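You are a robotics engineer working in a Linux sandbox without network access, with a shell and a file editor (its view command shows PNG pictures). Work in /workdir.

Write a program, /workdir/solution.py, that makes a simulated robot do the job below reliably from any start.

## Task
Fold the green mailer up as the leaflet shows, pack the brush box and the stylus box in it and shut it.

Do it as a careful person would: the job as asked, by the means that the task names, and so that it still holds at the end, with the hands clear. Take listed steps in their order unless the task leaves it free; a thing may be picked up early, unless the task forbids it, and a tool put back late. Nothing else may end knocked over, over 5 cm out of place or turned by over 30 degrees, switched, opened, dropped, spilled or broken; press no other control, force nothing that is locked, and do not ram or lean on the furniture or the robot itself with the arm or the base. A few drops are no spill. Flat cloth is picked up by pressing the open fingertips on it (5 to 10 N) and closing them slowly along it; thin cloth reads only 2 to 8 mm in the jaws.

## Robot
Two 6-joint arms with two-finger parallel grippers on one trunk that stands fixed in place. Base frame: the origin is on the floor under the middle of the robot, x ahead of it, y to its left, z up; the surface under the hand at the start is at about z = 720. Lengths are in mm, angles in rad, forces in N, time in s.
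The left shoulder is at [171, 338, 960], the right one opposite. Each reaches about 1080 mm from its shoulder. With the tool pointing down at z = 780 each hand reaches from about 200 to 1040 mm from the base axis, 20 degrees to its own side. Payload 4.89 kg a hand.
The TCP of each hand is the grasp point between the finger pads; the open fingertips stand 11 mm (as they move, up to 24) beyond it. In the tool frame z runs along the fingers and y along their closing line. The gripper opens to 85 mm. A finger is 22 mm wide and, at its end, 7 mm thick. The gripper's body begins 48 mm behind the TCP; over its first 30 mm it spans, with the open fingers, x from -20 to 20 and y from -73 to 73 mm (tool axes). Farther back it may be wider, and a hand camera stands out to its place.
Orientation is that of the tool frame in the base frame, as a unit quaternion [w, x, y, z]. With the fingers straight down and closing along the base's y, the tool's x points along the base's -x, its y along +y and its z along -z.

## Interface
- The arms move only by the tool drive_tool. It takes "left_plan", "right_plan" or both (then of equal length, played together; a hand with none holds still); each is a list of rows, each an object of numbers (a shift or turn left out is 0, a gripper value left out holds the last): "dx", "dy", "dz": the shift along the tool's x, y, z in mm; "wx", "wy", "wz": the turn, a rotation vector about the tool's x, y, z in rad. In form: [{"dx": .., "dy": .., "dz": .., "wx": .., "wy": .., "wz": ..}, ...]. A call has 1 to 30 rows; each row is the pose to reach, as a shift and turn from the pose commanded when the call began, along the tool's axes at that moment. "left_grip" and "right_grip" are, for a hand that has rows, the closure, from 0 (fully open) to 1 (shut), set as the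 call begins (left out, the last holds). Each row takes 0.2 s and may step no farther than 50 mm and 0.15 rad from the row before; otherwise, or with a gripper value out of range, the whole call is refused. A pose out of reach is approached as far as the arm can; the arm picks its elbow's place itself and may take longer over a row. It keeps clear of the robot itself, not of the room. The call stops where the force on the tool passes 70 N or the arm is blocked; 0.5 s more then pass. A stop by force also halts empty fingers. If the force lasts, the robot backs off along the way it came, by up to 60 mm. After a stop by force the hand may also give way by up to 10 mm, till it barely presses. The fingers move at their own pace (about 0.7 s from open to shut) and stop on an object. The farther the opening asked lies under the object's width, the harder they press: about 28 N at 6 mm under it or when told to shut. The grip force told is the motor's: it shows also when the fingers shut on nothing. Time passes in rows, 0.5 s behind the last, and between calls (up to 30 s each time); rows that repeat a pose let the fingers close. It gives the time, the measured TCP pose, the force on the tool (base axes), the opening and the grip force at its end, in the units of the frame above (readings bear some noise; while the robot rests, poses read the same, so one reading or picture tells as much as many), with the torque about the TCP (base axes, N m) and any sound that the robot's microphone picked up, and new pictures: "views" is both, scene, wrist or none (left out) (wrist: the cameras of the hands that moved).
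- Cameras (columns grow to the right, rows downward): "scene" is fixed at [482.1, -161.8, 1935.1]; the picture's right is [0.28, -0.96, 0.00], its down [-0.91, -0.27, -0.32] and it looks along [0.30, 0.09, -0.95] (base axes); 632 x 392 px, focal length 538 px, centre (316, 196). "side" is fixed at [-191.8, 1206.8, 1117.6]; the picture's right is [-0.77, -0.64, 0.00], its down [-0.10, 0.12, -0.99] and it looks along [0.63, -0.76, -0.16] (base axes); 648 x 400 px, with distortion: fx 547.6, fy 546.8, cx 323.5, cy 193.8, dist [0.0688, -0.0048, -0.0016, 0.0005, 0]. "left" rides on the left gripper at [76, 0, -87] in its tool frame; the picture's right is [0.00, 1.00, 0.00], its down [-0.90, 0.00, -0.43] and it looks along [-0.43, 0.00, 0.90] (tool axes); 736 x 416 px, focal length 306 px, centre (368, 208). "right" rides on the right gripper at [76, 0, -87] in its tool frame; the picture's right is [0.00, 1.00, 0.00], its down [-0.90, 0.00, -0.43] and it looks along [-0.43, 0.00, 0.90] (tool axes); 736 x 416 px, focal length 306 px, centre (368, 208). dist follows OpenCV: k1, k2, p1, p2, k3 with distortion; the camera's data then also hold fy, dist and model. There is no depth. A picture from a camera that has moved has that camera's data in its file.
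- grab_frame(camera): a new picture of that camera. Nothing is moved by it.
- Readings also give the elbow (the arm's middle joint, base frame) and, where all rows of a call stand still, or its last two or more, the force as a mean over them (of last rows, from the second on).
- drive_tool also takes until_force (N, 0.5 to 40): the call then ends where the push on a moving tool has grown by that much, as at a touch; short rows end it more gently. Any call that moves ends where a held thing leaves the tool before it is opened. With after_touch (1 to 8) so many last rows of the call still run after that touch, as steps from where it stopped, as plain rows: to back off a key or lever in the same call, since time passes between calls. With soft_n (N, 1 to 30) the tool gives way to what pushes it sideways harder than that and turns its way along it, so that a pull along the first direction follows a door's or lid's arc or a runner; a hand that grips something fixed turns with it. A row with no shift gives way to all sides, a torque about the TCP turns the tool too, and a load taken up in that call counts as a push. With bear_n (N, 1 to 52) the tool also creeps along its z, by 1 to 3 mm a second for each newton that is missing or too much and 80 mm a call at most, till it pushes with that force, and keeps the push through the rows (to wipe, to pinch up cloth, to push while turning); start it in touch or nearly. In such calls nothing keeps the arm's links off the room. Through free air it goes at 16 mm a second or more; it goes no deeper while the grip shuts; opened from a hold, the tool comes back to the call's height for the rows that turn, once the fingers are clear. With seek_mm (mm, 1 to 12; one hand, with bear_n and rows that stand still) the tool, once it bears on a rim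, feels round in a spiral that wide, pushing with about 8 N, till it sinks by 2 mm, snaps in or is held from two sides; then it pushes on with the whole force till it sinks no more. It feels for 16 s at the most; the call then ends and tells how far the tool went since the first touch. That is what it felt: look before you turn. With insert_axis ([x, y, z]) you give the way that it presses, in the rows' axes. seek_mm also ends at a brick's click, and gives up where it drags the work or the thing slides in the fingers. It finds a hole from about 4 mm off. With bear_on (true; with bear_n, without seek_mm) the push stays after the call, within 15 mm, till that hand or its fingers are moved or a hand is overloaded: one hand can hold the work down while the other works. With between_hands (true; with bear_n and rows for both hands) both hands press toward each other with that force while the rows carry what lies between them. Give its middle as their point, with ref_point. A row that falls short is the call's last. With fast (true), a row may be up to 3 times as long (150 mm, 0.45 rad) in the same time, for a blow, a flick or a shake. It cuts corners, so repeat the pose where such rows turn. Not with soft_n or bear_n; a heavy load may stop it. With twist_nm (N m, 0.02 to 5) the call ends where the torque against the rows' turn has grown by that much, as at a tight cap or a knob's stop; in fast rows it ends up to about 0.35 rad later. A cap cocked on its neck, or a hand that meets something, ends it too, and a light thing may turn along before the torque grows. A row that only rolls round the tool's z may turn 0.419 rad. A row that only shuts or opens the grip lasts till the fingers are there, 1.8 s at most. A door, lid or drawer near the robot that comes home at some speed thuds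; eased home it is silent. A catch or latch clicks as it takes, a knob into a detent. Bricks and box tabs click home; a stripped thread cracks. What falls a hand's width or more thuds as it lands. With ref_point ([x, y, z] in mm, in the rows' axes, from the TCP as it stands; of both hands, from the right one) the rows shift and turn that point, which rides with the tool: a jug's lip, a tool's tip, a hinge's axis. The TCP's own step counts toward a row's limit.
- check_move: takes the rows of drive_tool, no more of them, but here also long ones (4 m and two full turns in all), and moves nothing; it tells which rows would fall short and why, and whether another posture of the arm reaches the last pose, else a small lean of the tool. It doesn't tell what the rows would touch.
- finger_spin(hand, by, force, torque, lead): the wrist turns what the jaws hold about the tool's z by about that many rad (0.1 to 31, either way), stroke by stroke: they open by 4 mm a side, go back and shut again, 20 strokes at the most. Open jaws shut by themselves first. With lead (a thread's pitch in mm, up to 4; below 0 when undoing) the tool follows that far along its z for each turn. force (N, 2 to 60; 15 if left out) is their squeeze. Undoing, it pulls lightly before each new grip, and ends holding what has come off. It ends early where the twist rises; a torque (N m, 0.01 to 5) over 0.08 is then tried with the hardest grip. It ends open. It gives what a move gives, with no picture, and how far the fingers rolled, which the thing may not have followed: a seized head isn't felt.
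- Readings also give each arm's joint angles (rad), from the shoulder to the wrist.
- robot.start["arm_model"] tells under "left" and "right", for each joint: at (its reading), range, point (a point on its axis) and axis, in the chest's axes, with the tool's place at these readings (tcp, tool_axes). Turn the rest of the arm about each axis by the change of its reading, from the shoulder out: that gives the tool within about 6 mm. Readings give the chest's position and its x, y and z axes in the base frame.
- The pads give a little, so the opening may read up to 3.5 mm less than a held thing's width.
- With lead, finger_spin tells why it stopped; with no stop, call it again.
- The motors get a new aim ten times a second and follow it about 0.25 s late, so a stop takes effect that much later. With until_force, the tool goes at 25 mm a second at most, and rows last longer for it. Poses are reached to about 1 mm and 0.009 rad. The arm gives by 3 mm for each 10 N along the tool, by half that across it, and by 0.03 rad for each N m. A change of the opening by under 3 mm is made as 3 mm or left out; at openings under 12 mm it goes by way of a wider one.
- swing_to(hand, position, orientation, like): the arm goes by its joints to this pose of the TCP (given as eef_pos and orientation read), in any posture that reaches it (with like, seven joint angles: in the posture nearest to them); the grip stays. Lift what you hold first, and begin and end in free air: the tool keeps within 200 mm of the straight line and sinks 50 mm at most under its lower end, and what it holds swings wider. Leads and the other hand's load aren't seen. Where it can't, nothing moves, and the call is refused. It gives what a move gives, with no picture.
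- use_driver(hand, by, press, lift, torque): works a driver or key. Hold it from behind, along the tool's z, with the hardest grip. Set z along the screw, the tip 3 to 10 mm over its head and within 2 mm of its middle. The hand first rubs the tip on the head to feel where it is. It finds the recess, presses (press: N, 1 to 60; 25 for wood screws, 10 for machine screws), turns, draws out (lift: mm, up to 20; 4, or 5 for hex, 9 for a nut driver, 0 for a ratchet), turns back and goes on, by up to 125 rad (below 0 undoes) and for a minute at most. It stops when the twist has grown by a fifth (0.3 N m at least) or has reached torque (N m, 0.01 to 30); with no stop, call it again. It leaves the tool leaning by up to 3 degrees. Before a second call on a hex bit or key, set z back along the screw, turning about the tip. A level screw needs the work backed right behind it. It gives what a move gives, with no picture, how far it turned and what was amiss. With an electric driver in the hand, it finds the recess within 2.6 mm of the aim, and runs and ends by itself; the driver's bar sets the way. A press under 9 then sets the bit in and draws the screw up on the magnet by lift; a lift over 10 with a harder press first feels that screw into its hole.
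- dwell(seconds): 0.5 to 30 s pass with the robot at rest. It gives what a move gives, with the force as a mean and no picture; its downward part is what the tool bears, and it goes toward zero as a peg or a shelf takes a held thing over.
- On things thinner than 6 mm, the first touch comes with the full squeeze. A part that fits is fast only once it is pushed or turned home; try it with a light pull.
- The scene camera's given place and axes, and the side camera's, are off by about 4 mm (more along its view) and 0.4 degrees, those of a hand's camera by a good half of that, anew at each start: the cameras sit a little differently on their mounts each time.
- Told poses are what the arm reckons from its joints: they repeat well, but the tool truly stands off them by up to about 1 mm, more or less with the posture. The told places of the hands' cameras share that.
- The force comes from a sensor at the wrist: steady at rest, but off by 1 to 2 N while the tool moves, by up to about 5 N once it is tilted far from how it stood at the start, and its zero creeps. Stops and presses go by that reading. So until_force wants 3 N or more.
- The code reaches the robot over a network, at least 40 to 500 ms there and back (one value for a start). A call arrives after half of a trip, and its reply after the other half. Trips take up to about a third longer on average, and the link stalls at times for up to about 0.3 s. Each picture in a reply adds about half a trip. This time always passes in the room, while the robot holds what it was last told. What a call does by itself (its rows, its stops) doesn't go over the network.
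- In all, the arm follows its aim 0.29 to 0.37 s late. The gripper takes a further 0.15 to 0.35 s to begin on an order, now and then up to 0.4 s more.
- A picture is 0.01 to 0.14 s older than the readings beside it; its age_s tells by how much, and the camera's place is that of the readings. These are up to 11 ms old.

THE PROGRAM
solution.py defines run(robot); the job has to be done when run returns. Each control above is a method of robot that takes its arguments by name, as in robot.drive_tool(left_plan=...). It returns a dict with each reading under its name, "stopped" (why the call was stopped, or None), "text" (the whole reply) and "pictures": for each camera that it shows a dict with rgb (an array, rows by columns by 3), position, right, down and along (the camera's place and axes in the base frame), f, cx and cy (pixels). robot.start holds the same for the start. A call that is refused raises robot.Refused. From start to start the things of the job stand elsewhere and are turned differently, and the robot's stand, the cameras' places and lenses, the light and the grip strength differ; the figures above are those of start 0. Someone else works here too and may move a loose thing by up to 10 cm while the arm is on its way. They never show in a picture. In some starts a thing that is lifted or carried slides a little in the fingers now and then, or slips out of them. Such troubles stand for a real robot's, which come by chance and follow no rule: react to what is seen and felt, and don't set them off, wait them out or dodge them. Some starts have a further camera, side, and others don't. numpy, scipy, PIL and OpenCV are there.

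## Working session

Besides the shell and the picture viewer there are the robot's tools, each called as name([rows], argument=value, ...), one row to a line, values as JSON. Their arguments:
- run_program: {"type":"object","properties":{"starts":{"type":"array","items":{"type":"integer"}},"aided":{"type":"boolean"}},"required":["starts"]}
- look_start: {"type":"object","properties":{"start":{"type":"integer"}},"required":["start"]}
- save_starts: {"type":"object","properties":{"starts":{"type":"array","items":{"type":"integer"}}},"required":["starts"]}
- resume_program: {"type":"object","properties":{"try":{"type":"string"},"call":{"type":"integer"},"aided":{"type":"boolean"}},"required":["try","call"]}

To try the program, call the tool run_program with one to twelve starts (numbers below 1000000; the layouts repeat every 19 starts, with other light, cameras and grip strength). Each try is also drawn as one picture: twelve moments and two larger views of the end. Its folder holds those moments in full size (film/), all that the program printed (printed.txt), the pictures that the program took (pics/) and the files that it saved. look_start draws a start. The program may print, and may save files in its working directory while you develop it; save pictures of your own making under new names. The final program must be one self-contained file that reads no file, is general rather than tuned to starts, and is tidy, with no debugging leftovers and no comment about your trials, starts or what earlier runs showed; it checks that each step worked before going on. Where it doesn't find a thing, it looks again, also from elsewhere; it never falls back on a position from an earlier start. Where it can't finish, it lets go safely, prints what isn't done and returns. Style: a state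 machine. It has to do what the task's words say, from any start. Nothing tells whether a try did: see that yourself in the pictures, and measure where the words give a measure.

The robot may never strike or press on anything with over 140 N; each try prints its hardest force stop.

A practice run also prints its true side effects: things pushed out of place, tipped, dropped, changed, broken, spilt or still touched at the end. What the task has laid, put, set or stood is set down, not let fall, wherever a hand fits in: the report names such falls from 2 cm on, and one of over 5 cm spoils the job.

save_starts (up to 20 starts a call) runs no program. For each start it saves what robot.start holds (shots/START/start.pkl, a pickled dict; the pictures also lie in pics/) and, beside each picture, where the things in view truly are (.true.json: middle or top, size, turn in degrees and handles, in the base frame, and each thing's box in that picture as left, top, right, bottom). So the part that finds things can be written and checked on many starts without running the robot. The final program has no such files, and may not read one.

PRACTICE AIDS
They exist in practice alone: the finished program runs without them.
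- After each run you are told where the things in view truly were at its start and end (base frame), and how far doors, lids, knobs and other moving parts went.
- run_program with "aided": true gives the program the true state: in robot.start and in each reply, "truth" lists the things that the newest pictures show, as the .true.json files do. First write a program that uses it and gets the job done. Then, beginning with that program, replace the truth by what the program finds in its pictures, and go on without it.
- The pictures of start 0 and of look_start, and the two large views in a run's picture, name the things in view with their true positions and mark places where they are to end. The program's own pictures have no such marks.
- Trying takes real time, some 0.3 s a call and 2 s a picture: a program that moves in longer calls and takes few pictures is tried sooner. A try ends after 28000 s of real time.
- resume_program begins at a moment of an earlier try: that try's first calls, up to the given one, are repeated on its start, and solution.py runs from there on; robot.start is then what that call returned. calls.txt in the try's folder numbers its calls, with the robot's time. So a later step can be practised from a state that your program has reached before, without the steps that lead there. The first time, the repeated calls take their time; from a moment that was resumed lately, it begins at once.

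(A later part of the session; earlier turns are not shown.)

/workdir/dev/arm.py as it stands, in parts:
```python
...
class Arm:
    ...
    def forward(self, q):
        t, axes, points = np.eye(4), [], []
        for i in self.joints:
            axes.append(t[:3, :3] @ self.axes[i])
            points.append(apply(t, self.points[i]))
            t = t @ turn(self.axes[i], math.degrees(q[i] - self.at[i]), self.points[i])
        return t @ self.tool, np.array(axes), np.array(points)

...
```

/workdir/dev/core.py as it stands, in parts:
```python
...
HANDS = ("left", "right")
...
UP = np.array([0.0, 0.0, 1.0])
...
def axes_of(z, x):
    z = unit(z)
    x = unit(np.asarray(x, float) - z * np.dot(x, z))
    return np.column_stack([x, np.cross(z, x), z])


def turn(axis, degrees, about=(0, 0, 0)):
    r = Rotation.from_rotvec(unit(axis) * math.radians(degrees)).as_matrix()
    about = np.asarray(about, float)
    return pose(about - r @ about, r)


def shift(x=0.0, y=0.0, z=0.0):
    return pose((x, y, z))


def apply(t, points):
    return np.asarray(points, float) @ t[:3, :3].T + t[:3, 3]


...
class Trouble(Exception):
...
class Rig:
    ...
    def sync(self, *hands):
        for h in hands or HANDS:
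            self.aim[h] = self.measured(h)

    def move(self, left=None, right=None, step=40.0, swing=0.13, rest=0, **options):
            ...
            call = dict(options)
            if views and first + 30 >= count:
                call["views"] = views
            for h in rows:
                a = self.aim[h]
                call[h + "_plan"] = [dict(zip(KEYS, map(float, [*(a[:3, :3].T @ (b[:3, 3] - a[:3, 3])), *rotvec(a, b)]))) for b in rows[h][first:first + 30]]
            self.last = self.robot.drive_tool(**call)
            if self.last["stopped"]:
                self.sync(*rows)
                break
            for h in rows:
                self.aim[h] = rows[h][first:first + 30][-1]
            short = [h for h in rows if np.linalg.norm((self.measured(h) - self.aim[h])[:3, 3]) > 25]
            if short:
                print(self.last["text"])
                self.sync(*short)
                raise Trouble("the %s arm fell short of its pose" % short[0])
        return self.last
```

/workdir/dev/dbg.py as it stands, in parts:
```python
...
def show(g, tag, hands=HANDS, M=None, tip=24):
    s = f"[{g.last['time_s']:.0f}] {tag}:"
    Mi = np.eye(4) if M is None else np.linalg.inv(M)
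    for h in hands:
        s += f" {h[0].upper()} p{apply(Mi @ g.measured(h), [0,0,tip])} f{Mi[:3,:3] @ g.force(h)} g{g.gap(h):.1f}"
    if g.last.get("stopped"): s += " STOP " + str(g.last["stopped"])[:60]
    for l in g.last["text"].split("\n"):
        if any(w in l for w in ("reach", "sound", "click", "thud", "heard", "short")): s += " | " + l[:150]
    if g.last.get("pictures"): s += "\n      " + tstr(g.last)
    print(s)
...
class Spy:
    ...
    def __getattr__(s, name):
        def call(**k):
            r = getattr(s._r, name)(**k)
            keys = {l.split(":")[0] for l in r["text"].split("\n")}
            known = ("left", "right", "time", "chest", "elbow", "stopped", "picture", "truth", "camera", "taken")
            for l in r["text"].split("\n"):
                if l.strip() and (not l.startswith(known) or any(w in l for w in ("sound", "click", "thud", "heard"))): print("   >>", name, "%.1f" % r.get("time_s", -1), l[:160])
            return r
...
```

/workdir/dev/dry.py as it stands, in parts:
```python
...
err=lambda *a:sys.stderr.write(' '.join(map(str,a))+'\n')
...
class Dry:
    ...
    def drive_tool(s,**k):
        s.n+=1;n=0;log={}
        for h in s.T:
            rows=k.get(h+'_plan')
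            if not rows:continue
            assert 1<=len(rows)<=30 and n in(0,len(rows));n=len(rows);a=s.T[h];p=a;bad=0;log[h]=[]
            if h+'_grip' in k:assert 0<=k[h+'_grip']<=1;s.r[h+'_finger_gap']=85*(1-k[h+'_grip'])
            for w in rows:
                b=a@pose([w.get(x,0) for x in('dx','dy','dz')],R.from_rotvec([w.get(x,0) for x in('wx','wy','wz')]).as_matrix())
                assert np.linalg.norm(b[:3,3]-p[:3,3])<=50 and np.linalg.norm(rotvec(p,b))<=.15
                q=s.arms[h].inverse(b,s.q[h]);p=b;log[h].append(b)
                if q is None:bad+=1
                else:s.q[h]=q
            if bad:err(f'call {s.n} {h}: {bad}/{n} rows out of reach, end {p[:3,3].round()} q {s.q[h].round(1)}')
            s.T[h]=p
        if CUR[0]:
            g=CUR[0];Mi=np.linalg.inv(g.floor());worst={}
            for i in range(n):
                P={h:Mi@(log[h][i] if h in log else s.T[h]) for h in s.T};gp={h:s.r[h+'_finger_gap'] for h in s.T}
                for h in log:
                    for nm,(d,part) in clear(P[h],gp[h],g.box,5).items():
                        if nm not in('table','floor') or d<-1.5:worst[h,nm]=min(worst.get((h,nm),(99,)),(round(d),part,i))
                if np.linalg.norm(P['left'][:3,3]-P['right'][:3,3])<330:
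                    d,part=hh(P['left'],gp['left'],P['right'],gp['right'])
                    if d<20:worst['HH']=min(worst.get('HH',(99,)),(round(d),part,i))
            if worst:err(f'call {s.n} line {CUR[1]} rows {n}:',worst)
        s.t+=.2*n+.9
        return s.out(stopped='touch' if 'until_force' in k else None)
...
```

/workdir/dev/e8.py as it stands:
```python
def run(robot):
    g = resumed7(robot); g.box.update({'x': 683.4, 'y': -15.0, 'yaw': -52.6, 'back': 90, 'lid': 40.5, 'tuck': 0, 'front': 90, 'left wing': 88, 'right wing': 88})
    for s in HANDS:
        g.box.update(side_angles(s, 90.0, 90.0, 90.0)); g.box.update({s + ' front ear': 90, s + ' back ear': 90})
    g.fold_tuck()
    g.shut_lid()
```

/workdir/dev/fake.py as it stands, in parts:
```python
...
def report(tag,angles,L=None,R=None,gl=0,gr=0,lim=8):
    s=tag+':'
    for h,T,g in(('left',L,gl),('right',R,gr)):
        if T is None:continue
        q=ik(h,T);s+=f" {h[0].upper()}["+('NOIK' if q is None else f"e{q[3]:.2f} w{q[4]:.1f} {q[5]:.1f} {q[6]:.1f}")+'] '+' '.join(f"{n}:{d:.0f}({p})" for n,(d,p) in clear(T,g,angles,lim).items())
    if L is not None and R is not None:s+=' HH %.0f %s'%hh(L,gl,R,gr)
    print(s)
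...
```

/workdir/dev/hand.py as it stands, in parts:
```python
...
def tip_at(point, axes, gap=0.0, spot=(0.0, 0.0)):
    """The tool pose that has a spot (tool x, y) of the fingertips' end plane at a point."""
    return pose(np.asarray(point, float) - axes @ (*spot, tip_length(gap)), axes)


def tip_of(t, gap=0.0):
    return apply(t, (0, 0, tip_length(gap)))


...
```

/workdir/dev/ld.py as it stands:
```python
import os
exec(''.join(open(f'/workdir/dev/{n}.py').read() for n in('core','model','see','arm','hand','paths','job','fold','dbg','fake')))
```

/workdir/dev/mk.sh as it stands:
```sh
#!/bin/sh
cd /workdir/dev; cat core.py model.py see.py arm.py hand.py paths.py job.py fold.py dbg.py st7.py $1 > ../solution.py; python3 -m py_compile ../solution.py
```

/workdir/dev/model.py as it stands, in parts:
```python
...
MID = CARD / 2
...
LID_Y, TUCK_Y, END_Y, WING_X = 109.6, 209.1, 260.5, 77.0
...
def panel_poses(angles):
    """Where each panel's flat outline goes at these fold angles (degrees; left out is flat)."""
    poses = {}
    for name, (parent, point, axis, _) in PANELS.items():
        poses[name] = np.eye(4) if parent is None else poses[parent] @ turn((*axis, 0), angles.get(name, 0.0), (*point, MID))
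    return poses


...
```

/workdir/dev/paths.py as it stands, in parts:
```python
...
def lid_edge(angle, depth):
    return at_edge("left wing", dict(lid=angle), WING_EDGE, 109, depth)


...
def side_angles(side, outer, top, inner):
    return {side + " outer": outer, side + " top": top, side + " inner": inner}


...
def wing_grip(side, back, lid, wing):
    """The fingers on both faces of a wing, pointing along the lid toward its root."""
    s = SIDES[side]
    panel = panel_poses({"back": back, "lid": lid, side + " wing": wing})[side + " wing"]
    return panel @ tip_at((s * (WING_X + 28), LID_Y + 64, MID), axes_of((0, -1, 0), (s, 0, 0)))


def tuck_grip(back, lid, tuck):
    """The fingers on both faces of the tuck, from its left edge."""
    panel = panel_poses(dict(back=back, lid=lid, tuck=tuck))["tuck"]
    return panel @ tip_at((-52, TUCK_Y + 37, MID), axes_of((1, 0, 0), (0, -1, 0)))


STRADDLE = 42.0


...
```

resume_program(try="031_start7", call=255, aided=true)

```text
start 7: the program ran to its end; ended at 666 s after 28 calls; force stops 0; side effects: none; picture: runs/032_start7/film.png
truly, at the start (base frame, mm): green mailer middle [826.0, -2.0, 721.0], turned 91.0 degrees; brush box middle [947.0, -244.0, 729.0], turned 63.0 degrees; green mailer inside top [822.0, -2.0, 723.0], turned 91.0 degrees; stylus box middle [931.0, 276.0, 729.0], turned -68.0 degrees; green mailer left lid wing middle [667.0, -102.0, 721.0], turned to 0.0 degrees (shut 90.0, open 0.0); green mailer left inner wall middle [828.0, -183.0, 721.0], turned to -0.0 degrees (shut 90.0, open 0.0); green mailer left back ear middle [748.0, -110.0, 721.0], turned to 0.0 degrees (shut 90.0, open 0.0); green mailer left wall top middle [827.0, -152.0, 721.0],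 turned to -0.0 degrees (shut 90.0, open 0.0); green mailer left outer wall middle [827.0, -119.0, 721.0], turned to -0.0 degrees (shut 90.0, open 0.0); green mailer right lid wing middle [665.0, 94.0, 721.0], turned to 0.0 degrees (shut 90.0, open 0.0); green mailer right inner wall middle [823.0, 180.0, 721.0], turned to -0.0 degrees (shut 90.0, open 0.0); green mailer lid middle [666.0, -4.0, 721.0], turned to -0.0 degrees (shut 90.0, open 0.0); green mailer right back ear middle [745.0, 105.0, 721.0], turned to 0.0 degrees (shut 90.0, open 0.0); green mailer tuck flap middle [591.0, -5.0, 721.0], turned to -0.0 degrees (shut 90.0, open 0.0); green mailer right wall top middle [824.0, 148.0, 721.0], turned to -0.0 degrees (shut 90.0, open 0.0); green mailer back wall middle [745.0, -3.0, 721.0], turned to -0.0 degrees (shut 90.0, open 0.0)
truly, at the end (base frame, mm): green mailer middle [681.0, -22.0, 721.0], turned -47.0 degrees; brush box middle [947.0, -244.0, 729.0], turned 63.0 degrees; stylus box middle [931.0, 276.0, 729.0], turned -68.0 degrees; green mailer tuck flap middle [633.0, -68.0, 824.0], turned to -0.5 degrees (shut 90.0, open 0.0); green mailer left wall top middle [623.0, 40.0, 779.0], turned to 92.8 degrees (shut 90.0, open 0.0); green mailer left lid wing middle [625.0, 32.0, 778.0], turned to 88.4 degrees (shut 90.0, open 0.0); green mailer lid middle [684.0, -20.0, 797.0], turned to 68.0 degrees (shut 90.0, open 0.0); green mailer right wall top middle [740.0, -84.0, 780.0], turned to 89.0 degrees (shut 90.0, open 0.0); green mailer right lid wing middle [731.0, -82.0, 778.0], turned to 88.4 degrees (shut 90.0, open 0.0); green mailer left outer wall middle [621.0, 43.0, 751.0], turned to 89.5 degrees (shut 90.0, open 0.0); green mailer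 right outer wall middle [742.0, -87.0, 751.0], turned to 89.5 degrees (shut 90.0, open 0.0); green mailer right inner wall middle [737.0, -82.0, 751.0], turned to 90.3 degrees (shut 90.0, open 0.0); green mailer right front ear middle [718.0, -104.0, 749.0], turned to 89.4 degrees (shut 90.0, open 0.0); green mailer front wall middle [644.0, -57.0, 750.0], turned to 90.1 degrees (shut 90.0, open 0.0); green mailer back wall middle [719.0, 13.0, 751.0], turned to 91.3 degrees (shut 90.0, open 0.0)
truly, parts that move: green mailer left lid wing turns from 90 (shut) to 0 (open) degrees: 0 at the start, 0 to 92.3 on the way, 88.4 at the end; green mailer left inner wall turns from 90 (shut) to 0 (open) degrees: -0 at the start, -0 to 86.5 on the way, 86.5 at the end; green mailer left back ear turns from 90 (shut) to 0 (open) degrees: 0 at the start, 0 to 0 on the way, 0 at the end; green mailer left wall top turns from 90 (shut) to 0 (open) degrees: -0 at the start, -0 to 92.8 on the way, 92.8 at the end; green mailer left outer wall turns from 90 (shut) to 0 (open) degrees: -0 at the start, -0 to 89.5 on the way, 89.5 at the end; green mailer right lid wing turns from 90 (shut) to 0 (open) degrees: 0 at the start, 0 to 91.6 on the way, 88.4 at the end; green mailer right inner wall turns from 90 (shut) to 0 (open) degrees: -0 at the start, -0 to 90.3 on the way, 90.3 at the end; green mailer lid turns from 90 (shut) to 0 (open) degrees: -0 at the start, -0 to 88 on the way, 68 at the end
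2.5 stops so far: 6
[622] tucked: L p[-25.3 -16.5 105.6] f[ 0.4 -1.8  2.3] g41.9 R p[97.  -9.2 60.3] f[ 0.4 -0.6 -0.5] g0.0
[622] : L p[-25.3 -16.5 105.6] f[ 0.4 -1.8  2.3] g41.9
       M[691, -18, 721] yaw-50 t0 F=90 B=91 lid=66 tuck=2 lw=88 rw=88
   >> drive_tool 625.4 hardest press of base, trunk or arm so far: 72 N
   >> drive_tool 625.4 stops so far: 6
[625] entered: L p[-24.4 -26.4  75.3] f[ 0.7 -0.8  2.7] g41.5 R p[97.  -9.2 60.2] f[ 0.6 -0.5 -0.5] g0.0
[625] : L p[-24.4 -26.4  75.3] f[ 0.7 -0.8  2.7] g41.5
       M[689, -20, 722] yaw-50 t0 F=90 B=91 lid=87 tuck=2 lw=89 rw=89
   >> drive_tool 628.6 hardest press of base, trunk or arm so far: 72 N
   >> drive_tool 628.6 stops so far: 6
      off left [ 0.3  0.  -0.8] [0.  0.1 0.1]
[629] look 0.59 F=90.1(-1.2) B=91.3(+0.4) lid=60.0(-22.5) tuck=1.5(-0.1) lt=92.8(-0.0) li=86.5(+0.0) lw=88.2(-0.5) rfe=89.4(+0.0) ro=89.5(+0.7) rt=89.0(+0.0) ri=90.3(+0.0) rw=88.2(-0.5) x=681.0(+0.8) y=-22.4(-1.2) yaw=-46.8(-0.8)
   >> drive_tool 631.0 hardest press of base, trunk or arm so far: 72 N
   >> drive_tool 631.0 stops so far: 6
   >> drive_tool 634.2 hardest press of base, trunk or arm so far: 72 N
   >> drive_tool 634.2 stops so far: 6
[634] shut: L p[-24.4 -34.9  62.7] f[-0.5 -1.3  5.6] g0.0 R p[93.  -5.  59.9] f[ 0.7 -0.3 -0.5] g0.0
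[634] : L p[-24.4 -34.9  62.7] f[-0.5 -1.3  5.6] g0.0
       M[681, -22, 721] yaw-47 t0 F=90 lid=88 lw=89 rw=89
   >> drive_tool 635.6 hardest press of base, trunk or arm so far: 72 N
   >> drive_tool 635.6 stops so far: 6
[636] home: L p[-24.4 -34.9  62.4] f[-4.4 -2.  18.2] g0.0 R p[92.8 -5.1 60.2] f[ 0.9 -0.2 -0.4] g0.0
[636] : L p[-24.4 -34.9  62.4] f[-4.4 -2.  18.2] g0.0
       M[681, -22, 721] yaw-47 t0 F=90 lid=88 lw=89 rw=89
   >> dwell 641.4 hardest press of base, trunk or arm so far: 72 N
   >> dwell 641.4 stops so far: 6
   >> drive_tool 644.5 hardest press of base, trunk or arm so far: 72 N
   >> drive_tool 644.5 stops so far: 6
      off left [ 0.3 -0.3 -0.6] [-0.1  0.  -0. ]
      off right [ 3.2 -3.6 10.4] [-0.2  0.2  0. ]
[644] look 0.54 F=90.1(+0.0) B=91.3(-0.7) lid=68.0(+21.4) tuck=-0.5(+88.5) lo=89.5(+0.7) lt=92.8(+0.0) lw=88.4(-0.2) rfe=89.4(+0.0) ro=89.5(+1.1) rt=89.0(-0.0) ri=90.3(+0.0) rw=88.4(-0.2) x=681.4(-0.2) y=-22.1(-0.8) yaw=-47.0(-0.6)
   >> dwell 665.4 hardest press of base, trunk or arm so far: 72 N
   >> dwell 665.4 stops so far: 6
[665] : L p[-104.7  -28.4  289.7] f[-0.4 -0.1  0. ] g0.0
       M[681, -22, 721] yaw-47 t0 F=90 B=91 lid=68 lw=88 rw=88
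```

```bash
cd /workdir && head -32 runs/032_start7/printed.txt | grep -v "so far" | cut -c1-260; sed -n '256,272p' runs/032_start7/calls.txt | tr '\n' ';'
```

```text
[596] held: L p[-105.9  -31.2  290.9] f[-1.1 -0.1  0.4] g44.0 R p[96.3 -4.5 57.8] f[-0.3 -4.3 16.5] g0.0
   >> drive_tool 600.4 the left forearm leant on something, up to 55 N
[600] around: L p[-97.9 -38.1 180.8] f[-3.7  1.4  2.2] g30.1 R p[97.  -3.8 57.9] f[-0.  -0.4  1.5] g0.0 STOP stopped in row 16 (left hand): the arm was blocked (forearm 
   >> drive_tool 601.6 the left forearm leant on something, up to 29 N
[602] pinched: L p[-64.  -36.5 169.1] f[-4.5  1.3  3.1] g0.0 R p[98.8 -3.9 59.2] f[ 0.9 -1.1  0.2] g0.0 STOP stopped in row 4 (left hand): the arm was blocked (hand on s
[602] : L p[-64.  -36.5 169.1] f[-4.5  1.3  3.1] g0.0 STOP stopped in row 4 (left hand): the arm was blocked (hand on s
       M[691, -14, 724] yaw-54 t2 F=90 B=91 lid=43 lw=88 rw=88
   >> drive_tool 603.6 the left forearm leant on something, up to 32 N
[604] bent: L p[-60.5 -37.2 181.1] f[-3.5  1.3  2.1] g0.0 R p[98.9 -3.5 59.3] f[-0.1 -1.1  0. ] g0.0 STOP stopped in row 3 (left hand): the arm was blocked (forearm o
[604] : L p[-60.5 -37.2 181.1] f[-3.5  1.3  2.1] g0.0 STOP stopped in row 3 (left hand): the arm was blocked (forearm o
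       M[690, -17, 721] yaw-52 t0 F=90 B=91 lid=40 tuck=1 lw=87 rw=87
   >> drive_tool 611.7 the left forearm leant on something, up to 73 N
   >> drive_tool 612.9 the left forearm leant on something, up to 63 N
   >> drive_tool 613.9 the left forearm leant on something, up to 55 N
      off left [0. 0. 0.] [0. 0. 0.]
[614] look 0.42 F=90.1(+1.1) B=91.2(-2.2) lid=44.0(+2.0) tuck=1.5(+48.5) lo=89.5(+7.1) lt=92.8(-2.3) li=86.5(+3.5) lw=87.7(+3.5) rfe=89.4(+0.6) ro=89.5(+0.5) rt=89.0(+1.0) ri=90.3(-0.3) rw=87.7(+0.3) x=692.3(-3.6) y=-17.5(+4.0) yaw=-52.2(+0.0)
   >> drive_tool 618.0 the left forearm leant on something, up to 7 N
256 591.2 s drive_tool;257 592.5 s drive_tool;258 594.5 s drive_tool;259 595.8 s drive_tool;260 600.4 s drive_tool;261 601.6 s drive_tool;262 601.7 s grab_frame;263 603.6 s drive_tool;264 603.7 s grab_frame;265 609.4 s dwell;266 611.7 s drive_tool;267 612.9 s drive_tool;268 613.9 s drive_tool;269 618.0 s drive_tool;270 622.5 s drive_tool;271 622.6 s grab_frame;272 625.4 s drive_tool;
```

View /workdir/runs/032_start7/film.png

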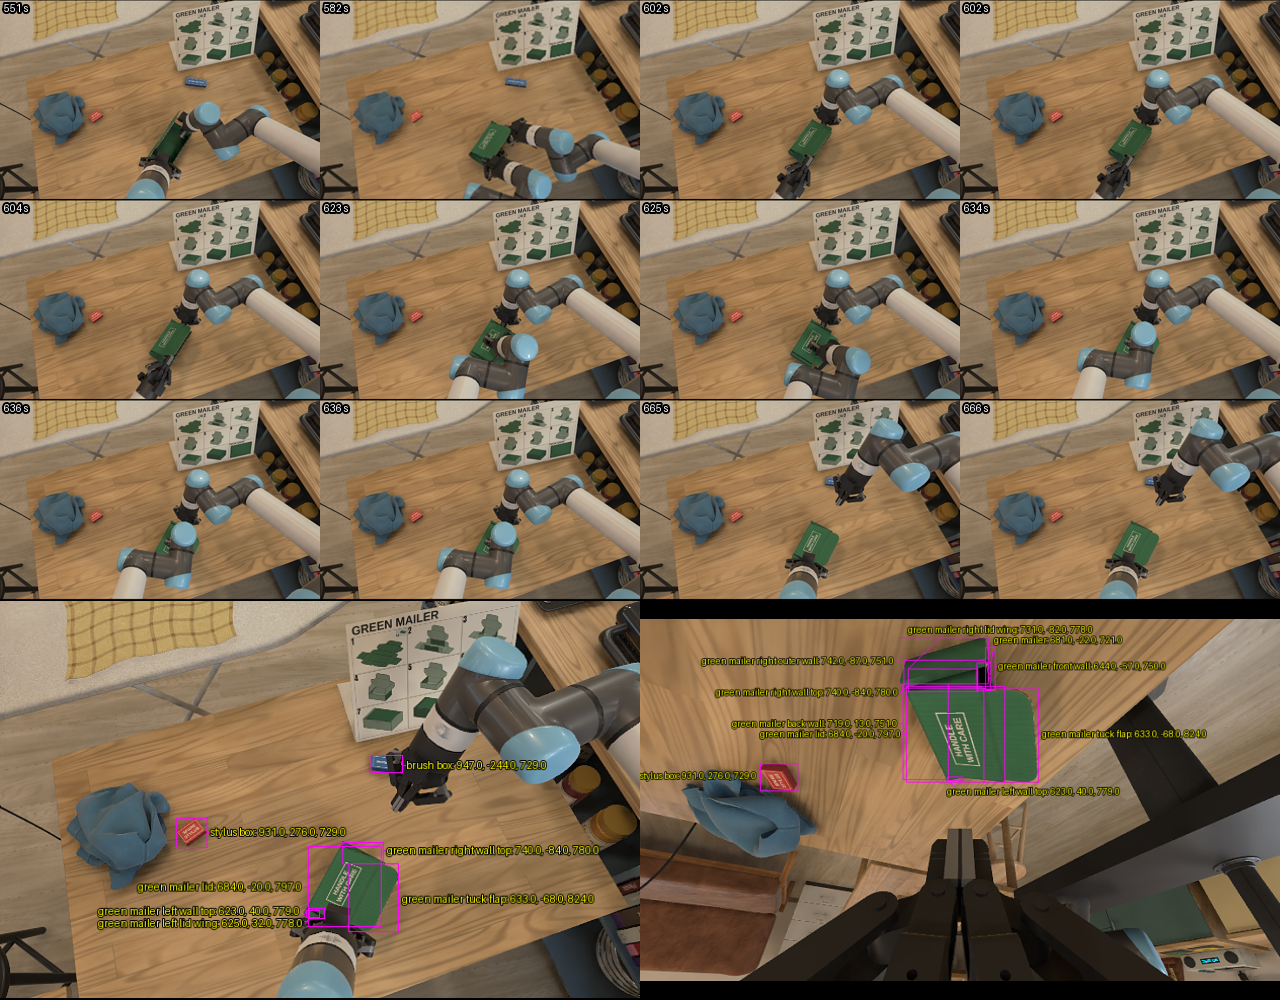

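```bash
cd /workdir/dev && cat > ../tmp/t7.py <<'E'
exec(open('/workdir/dev/ld.py').read())
WORK=shift(683.4,-15,720)@turn(UP,-52.6)
m=S0['arm_model']['left'];print(np.array(m['point']).round().tolist(),m['tcp'])
def pts(h,T):
    q=ik(h,T)
    if q is None: return 'NOIK'
    _,ax,p=ARMS[h].forward(q)
    return f"q{q.round(1)} elbow{p[2].round()} J4{p[3].round()} J5{p[4].round()} J6{p[5].round()}"
t=tuck_grip(90,40.5,0)
t0=t.copy();t0[:3,3]+=np.array([-97.9,-38.1,180.8])-tip_of(t)
print(pts('left',t0))
for e in(10,20,30):
  for a in(0,50,88):
    t=tuck_grip(90,36,a);t=turn((0,1,0),e,tip_of(t))@t
    print(e,a,tip_of(t).round(),pts('left',t))
for h in HANDS: print(h,pts(h,wing_grip(h,90,56,92)))
E
python3 ../tmp/t7.py; grep -n "blocked" -r ../runs/032_start7/*.txt | head -3 | cut -c1-400
```

```text
[[60.0, 420.0, 0.0], [66.0, 282.0, 0.0], [66.0, 282.0, 0.0], [148.0, 417.0, 416.0], [530.0, 433.0, 334.0], [536.0, 306.0, 334.0], [636.0, 311.0, 234.0]] [635.8, 310.5, 91.6]
q[ 0.1  1.   0.   2.1  4.6  0.7 -0.7] elbow[ 414.  380. 1192.] J4[444. 378. 801.] J5[432. 251. 801.] J6[493. 172. 901.]
10 0 [-52. -29. 170.] q[ 0.2  0.9  0.   2.   4.3  0.8 -0.8] elbow[ 388.  359. 1223.] J4[467. 346. 839.] J5[446. 221. 839.] J6[530. 139. 919.]
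10 50 [-52. -44. 143.] q[ 0.2  1.   0.   2.   4.3  0.9 -1.7] elbow[ 403.  347. 1200.] J4[459. 337. 812.] J5[435. 212. 812.] J6[517. 130. 892.]
10 88 [-52. -38. 119.] q[ 0.2  1.   0.   2.   4.4  0.8 -2.3] elbow[ 418.  349. 1178.] J4[462. 341. 789.] J5[440. 216. 789.] J6[522. 134. 869.]
20 0 [-52. -29. 170.] q[ 0.2  0.8  0.   2.1  4.   0.9 -0.9] elbow[ 347.  360. 1267.] J4[456. 340. 891.] J5[434. 215. 891.] J6[534. 133. 947.]
20 50 [-52. -44. 143.] q[ 0.2  0.8  0.   2.1  4.   0.9 -1.8] elbow[ 366.  349. 1246.] J4[448. 332. 864.] J5[423. 207. 864.] J6[522. 124. 920.]
20 88 [-52. -38. 119.] q[ 0.2  0.9  0.   2.1  4.1  0.9 -2.5] elbow[ 383.  349. 1226.] J4[452. 335. 841.] J5[427. 211. 841.] J6[527. 128. 896.]
30 0 [-52. -29. 170.] q[ 0.2  0.6  0.   2.1  3.7  1.  -1. ] elbow[ 304.  361. 1303.] J4[456. 329. 943.] J5[430. 204. 943.] J6[542. 123. 973.]
30 50 [-52. -44. 143.] q[ 0.2  0.7  0.   2.1  3.7  1.  -1.9] elbow[ 324.  350. 1286.] J4[448. 320. 915.] J5[419. 197. 916.] J6[530. 114. 946.]
30 88 [-52. -38. 119.] q[ 0.2  0.8  0.   2.1  3.8  1.  -2.6] elbow[ 343.  348. 1269.] J4[451. 324. 892.] J5[423. 200. 893.] J6[534. 118. 922.]
left q[0.7 0.9 0.  1.7 2.8 2.5 1.3] elbow[ 296.  203. 1239.] J4[460.  60. 913.] J5[376. -36. 913.] J6[514. -49. 885.]
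right q[ 0.1  0.9  0.   2.   3.7  1.1 -0.3] elbow[ 380. -370. 1236.] J4[ 497. -354.  862.] J5[ 480. -228.  862.] J6[ 607. -169.  885.]
../runs/032_start7/printed.txt:5:[600] around: L p[-97.9 -38.1 180.8] f[-3.7  1.4  2.2] g30.1 R p[97.  -3.8 57.9] f[-0.  -0.4  1.5] g0.0 STOP stopped in row 16 (left hand): the arm was blocked (forearm 
../runs/032_start7/printed.txt:9:[602] pinched: L p[-64.  -36.5 169.1] f[-4.5  1.3  3.1] g0.0 R p[98.8 -3.9 59.2] f[ 0.9 -1.1  0.2] g0.0 STOP stopped in row 4 (left hand): the arm was blocked (hand on s
../runs/032_start7/printed.txt:10:[602] : L p[-64.  -36.5 169.1] f[-4.5  1.3  3.1] g0.0 STOP stopped in row 4 (left hand): the arm was blocked (hand on s
```

```bash
cd /workdir/dev && python3 - <<'E'
s=open('paths.py').read()
old=s[s.index("def tuck_grip("):s.index("STRADDLE =")]
new='''def tuck_grip(back, lid, tuck):
    """The fingers on both faces of the tuck, from its left edge, the hand raised enough to keep the forearm off the table."""
    panel = panel_poses(dict(back=back, lid=lid, tuck=tuck))["tuck"]
    along = turn((0, 1, 0), 21)[:3, 0]
    return tip_at(apply(panel, (-65, TUCK_Y + 36, MID)) + 8 * along, axes_of(along, np.cross(along, panel[:3, 2])))


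'''
s=s.replace(old,new)
open('paths.py','w').write(s)
s=open('dry.py').read()
s=s.replace("                else:s.q[h]=q\n","                else:\n                    s.q[h]=q;z4=s.arms[h].forward(q)[2][3][2]\n                    if z4<835:err(f'call {s.n} {h}: forearm end at {z4:.0f}')\n")
open('dry.py','w').write(s)
s=open('dbg.py').read()
s=s.replace('"camera", "taken")','"camera", "taken", "hardest", "stops so")').replace('str(g.last["stopped"])[:60]','str(g.last["stopped"])[:130]')
open('dbg.py','w').write(s)
s=open('core.py').read()
s=s.replace('''                self.sync(*rows)
                break''','''                self.sync(*rows)
                if "blocked" in self.last["stopped"]:
                    raise Trouble(self.last["stopped"])
                break''')
open('core.py','w').write(s)
E
cat > ../tmp/t7.py <<'E'
exec(open('/workdir/dev/ld.py').read())
A=dict(back=90,front=90)
for sd in HANDS:
  A.update(side_angles(sd,90,90,90))
def st(lid,w=0,t=0): return {**A,'lid':lid,'tuck':t,'left wing':w,'right wing':w}
for a in(0,50,80,88,95):
    t=tuck_grip(90,40,a);print(t[:3,0].round(2),end='');report(str(a),st(40,88,a),t,None,8,lim=12)
E
python3 ../tmp/t7.py; ./mk.sh e8.py; python3 dry.py
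```

```text
[-0.3  0.6 -0.7]0: L[e2.11 w3.9 0.9 -1.0] tuck:1(pad)
[-0.  1. -0.]50: L[e2.11 w4.0 0.9 -1.9] tuck:0(pad)
[0.2 0.8 0.5]80: L[e2.09 w4.1 0.9 -2.5] tuck:0(pad) left wing:6(back)
[0.2 0.8 0.6]88: L[e2.08 w4.1 0.9 -2.6] tuck:0(pad) left wing:2(back)
[0.3 0.7 0.7]95: L[e2.08 w4.1 0.9 -2.7] tuck:0(pad) left wing:0(back)
dry ok 16 calls 80 scall 12 line 831 rows 12: {('left', 'tuck'): (0, 'back+pad', 0)}
call 13 line 827 rows 7: {('left', 'tuck'): (0, 'back+pad', 6)}
```

```bash
cd /workdir/dev; ls -la; wc -l *.py; cat mk.sh; cat core.py model.py
```

```text
total 124
drwxr-xr-x 2 agent agent  4096 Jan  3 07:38 .
drwxr-xr-x 9 agent agent  4096 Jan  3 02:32 ..
-rw-r--r-- 1 agent agent  3178 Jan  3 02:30 arm.py
-rw-r--r-- 1 agent agent  3765 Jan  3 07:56 core.py
-rw-r--r-- 1 agent agent  2754 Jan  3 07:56 dbg.py
-rw-r--r-- 1 agent agent  3739 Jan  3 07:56 dry.py
-rw-r--r-- 1 agent agent  1580 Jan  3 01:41 e1.py
-rw-r--r-- 1 agent agent   863 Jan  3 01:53 e2.py
-rw-r--r-- 1 agent agent   216 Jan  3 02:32 e3.py
-rw-r--r-- 1 agent agent   755 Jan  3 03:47 e4.py
-rw-r--r-- 1 agent agent   742 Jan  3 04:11 e5.py
-rw-r--r-- 1 agent agent   287 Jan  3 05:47 e6.py
-rw-r--r-- 1 agent agent   293 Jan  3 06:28 e7.py
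-rw-r--r-- 1 agent agent   347 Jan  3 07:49 e8.py
-rw-r--r-- 1 agent agent  3968 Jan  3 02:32 fake.py
-rw-r--r-- 1 agent agent 12078 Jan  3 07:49 fold.py
-rw-r--r-- 1 agent agent  2451 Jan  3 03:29 hand.py
-rw-r--r-- 1 agent agent  6934 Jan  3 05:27 job.py
-rw-r--r-- 1 agent agent   139 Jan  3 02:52 ld.py
-rwxr-xr-x 1 agent agent   166 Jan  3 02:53 mk.sh
-rw-r--r-- 1 agent agent  2736 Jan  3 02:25 model.py
-rw-r--r-- 1 agent agent  1071 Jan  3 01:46 mont.py
-rw-r--r-- 1 agent agent  7393 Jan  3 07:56 paths.py
-rw-r--r-- 1 agent agent 10038 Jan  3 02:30 see.py
-rw-r--r-- 1 agent agent  2619 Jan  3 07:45 st7.py
   63 arm.py
  112 core.py
   44 dbg.py
   68 dry.py
   23 e1.py
   18 e2.py
    8 e3.py
   24 e4.py
   15 e5.py
    8 e6.py
    5 e7.py
    6 e8.py
   70 fake.py
  243 fold.py
   73 hand.py
  129 job.py
    2 ld.py
   58 model.py
   18 mont.py
  169 paths.py
  191 see.py
   45 st7.py
 1392 total
#!/bin/sh
cd /workdir/dev; cat core.py model.py see.py arm.py hand.py paths.py job.py fold.py dbg.py st7.py $1 > ../solution.py; python3 -m py_compile ../solution.py
import math
import numpy as np
import cv2
from scipy.spatial.transform import Rotation

HANDS = ("left", "right")
OTHER = {"left": "right", "right": "left"}
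UP = np.array([0.0, 0.0, 1.0])
KEYS = ("dx", "dy", "dz", "wx", "wy", "wz")


def unit(v):
    v = np.asarray(v, float)
    return v / np.linalg.norm(v)


def pose(position=(0, 0, 0), axes=None):
    t = np.eye(4)
    t[:3, 3] = position
    if axes is not None:
        t[:3, :3] = axes
    return t


def axes_of(z, x):
    z = unit(z)
    x = unit(np.asarray(x, float) - z * np.dot(x, z))
    return np.column_stack([x, np.cross(z, x), z])


def turn(axis, degrees, about=(0, 0, 0)):
    r = Rotation.from_rotvec(unit(axis) * math.radians(degrees)).as_matrix()
    about = np.asarray(about, float)
    return pose(about - r @ about, r)


def shift(x=0.0, y=0.0, z=0.0):
    return pose((x, y, z))


def apply(t, points):
    return np.asarray(points, float) @ t[:3, :3].T + t[:3, 3]


def rotvec(a, b):
    return Rotation.from_matrix(a[:3, :3].T @ b[:3, :3]).as_rotvec()


def blend(a, b, s):
    r = a[:3, :3] @ Rotation.from_rotvec(rotvec(a, b) * s).as_matrix()
    return pose(a[:3, 3] + s * (b[:3, 3] - a[:3, 3]), r)


class Trouble(Exception):
    pass


class Rig:
    def __init__(self, robot):
        self.robot = robot
        self.last = robot.start
        self.aim = {h: self.measured(h) for h in HANDS}

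    def measured(self, hand):
        w, x, y, z = self.last[hand + "_orientation"]
        return pose(self.last[hand + "_eef_pos"], Rotation.from_quat([x, y, z, w]).as_matrix())

    def force(self, hand):
        return np.array(self.last[hand + "_wrist_force"], float)

    def gap(self, hand):
        return self.last[hand + "_finger_gap"]

    def sync(self, *hands):
        for h in hands or HANDS:
            self.aim[h] = self.measured(h)

    def move(self, left=None, right=None, step=40.0, swing=0.13, rest=0, **options):
        ways = {h: w for h, w in zip(HANDS, (left, right)) if w is not None}
        ways = {h: [self.aim[h]] + ([w] if isinstance(w, np.ndarray) else list(w)) for h, w in ways.items()}
        rows = {h: [] for h in ways}
        for k in range(1, max(map(len, ways.values()))):
            legs = {h: (w[min(k - 1, len(w) - 1)], w[min(k, len(w) - 1)]) for h, w in ways.items()}
            n = max(max(np.linalg.norm(b[:3, 3] - a[:3, 3]) / step, np.linalg.norm(rotvec(a, b)) / swing) for a, b in legs.values())
            n = max(1, math.ceil(n - 1e-6))
            for h, (a, b) in legs.items():
                rows[h] += [blend(a, b, (i + 1) / n) for i in range(n)]
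        for h in rows:
            rows[h] += [rows[h][-1]] * rest
        count = len(next(iter(rows.values())))
        views = options.pop("views", None)
        for first in range(0, count, 30):
            call = dict(options)
            if views and first + 30 >= count:
                call["views"] = views
            for h in rows:
                a = self.aim[h]
                call[h + "_plan"] = [dict(zip(KEYS, map(float, [*(a[:3, :3].T @ (b[:3, 3] - a[:3, 3])), *rotvec(a, b)]))) for b in rows[h][first:first + 30]]
            self.last = self.robot.drive_tool(**call)
            if self.last["stopped"]:
                self.sync(*rows)
                if "blocked" in self.last["stopped"]:
                    raise Trouble(self.last["stopped"])
                break
            for h in rows:
                self.aim[h] = rows[h][first:first + 30][-1]
            short = [h for h in rows if np.linalg.norm((self.measured(h) - self.aim[h])[:3, 3]) > 25]
            if short:
                print(self.last["text"])
                self.sync(*short)
                raise Trouble("the %s arm fell short of its pose" % short[0])
        return self.last


# ---------------------------------------------------------------- the mailer
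# Its frame: origin under the middle of the floor, x along the long side, y toward the lid, z up.

CARD = 2.7
MID = CARD / 2
WALL_Y, WALL_H = 51.5, 58.1
EAR_X, SIDE_X, TOP_X, INNER_X, END_X = 84.8, 88.2, 146.3, 153.1, 209.8
LID_Y, TUCK_Y, END_Y, WING_X = 109.6, 209.1, 260.5, 77.0
SIDES = {"left": -1, "right": 1}


def mirrored(half):
    return half + [(-x, y) for x, y in reversed(half)]


def build_panels():
    """name -> (parent, a point on the crease, the crease's axis, outline in the flat blank)"""
    notch = [(0, -98.6), (5.5, -100.1), (9.5, -104.1), (11, -LID_Y)]
    panels = {
        "floor": (None, None, None, mirrored([(SIDE_X, -WALL_Y), (SIDE_X, WALL_Y)])),
        "front": ("floor", (0, -WALL_Y), (-1, 0), mirrored(notch + [(86, -LID_Y), (86, -WALL_Y)])[:-1]),
        "back": ("floor", (0, WALL_Y), (1, 0), mirrored([(86, WALL_Y), (86, LID_Y)])),
        "lid": ("back", (0, LID_Y), (1, 0), mirrored([(78.4, LID_Y), (78.4, TUCK_Y)])),
        "tuck": ("lid", (0, TUCK_Y), (1, 0), mirrored([(74, TUCK_Y), (74, 240), (72.4, 248), (68, 254.5), (61.5, 259), (53.5, END_Y)])),
    }
    ear = [(EAR_X, 54.3), (129, 54.3), (133, 58.3), (133, 92), (108, 106), (EAR_X, 107.2)]
    wing = [(WING_X, 111.5), (88, 113.3), (99, 119), (110, 129.5), (120, 142.5), (127.3, 155), (127.3, 185.5), (WING_X, 203)]
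    for side, s in SIDES.items():
        def flip(points, t=1):
            return [(s * x, t * y) for x, y in points]
        axis = (0, -s)
        panels.update({
            side + " front ear": ("front", (s * EAR_X, 0), axis, flip(ear, -1)),
            side + " back ear": ("back", (s * EAR_X, 0), axis, flip(ear)),
            side + " outer": ("floor", (s * SIDE_X, 0), axis, flip([(SIDE_X, -52.8), (147.7, -52.8), (147.7, 52.8), (SIDE_X, 52.8)])),
            side + " top": (side + " outer", (s * TOP_X, 0), axis, flip([(TOP_X, -49.3), (INNER_X, -49.3), (INNER_X, 49.3), (TOP_X, 49.3)])),
            side + " inner": (side + " top", (s * INNER_X, 0), axis, flip([(INNER_X, -49.2), (END_X, -46), (END_X, 46), (INNER_X, 49.2)])),
            side + " wing": ("lid", (s * WING_X, 0), axis, flip(wing)),
        })
    return panels


PANELS = build_panels()


def panel_poses(angles):
    """Where each panel's flat outline goes at these fold angles (degrees; left out is flat)."""
    poses = {}
    for name, (parent, point, axis, _) in PANELS.items():
        poses[name] = np.eye(4) if parent is None else poses[parent] @ turn((*axis, 0), angles.get(name, 0.0), (*point, MID))
    return poses


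def outline(name, z=MID):
    flat = np.array(PANELS[name][3], float)
    return np.column_stack([flat, np.full(len(flat), z)])
```

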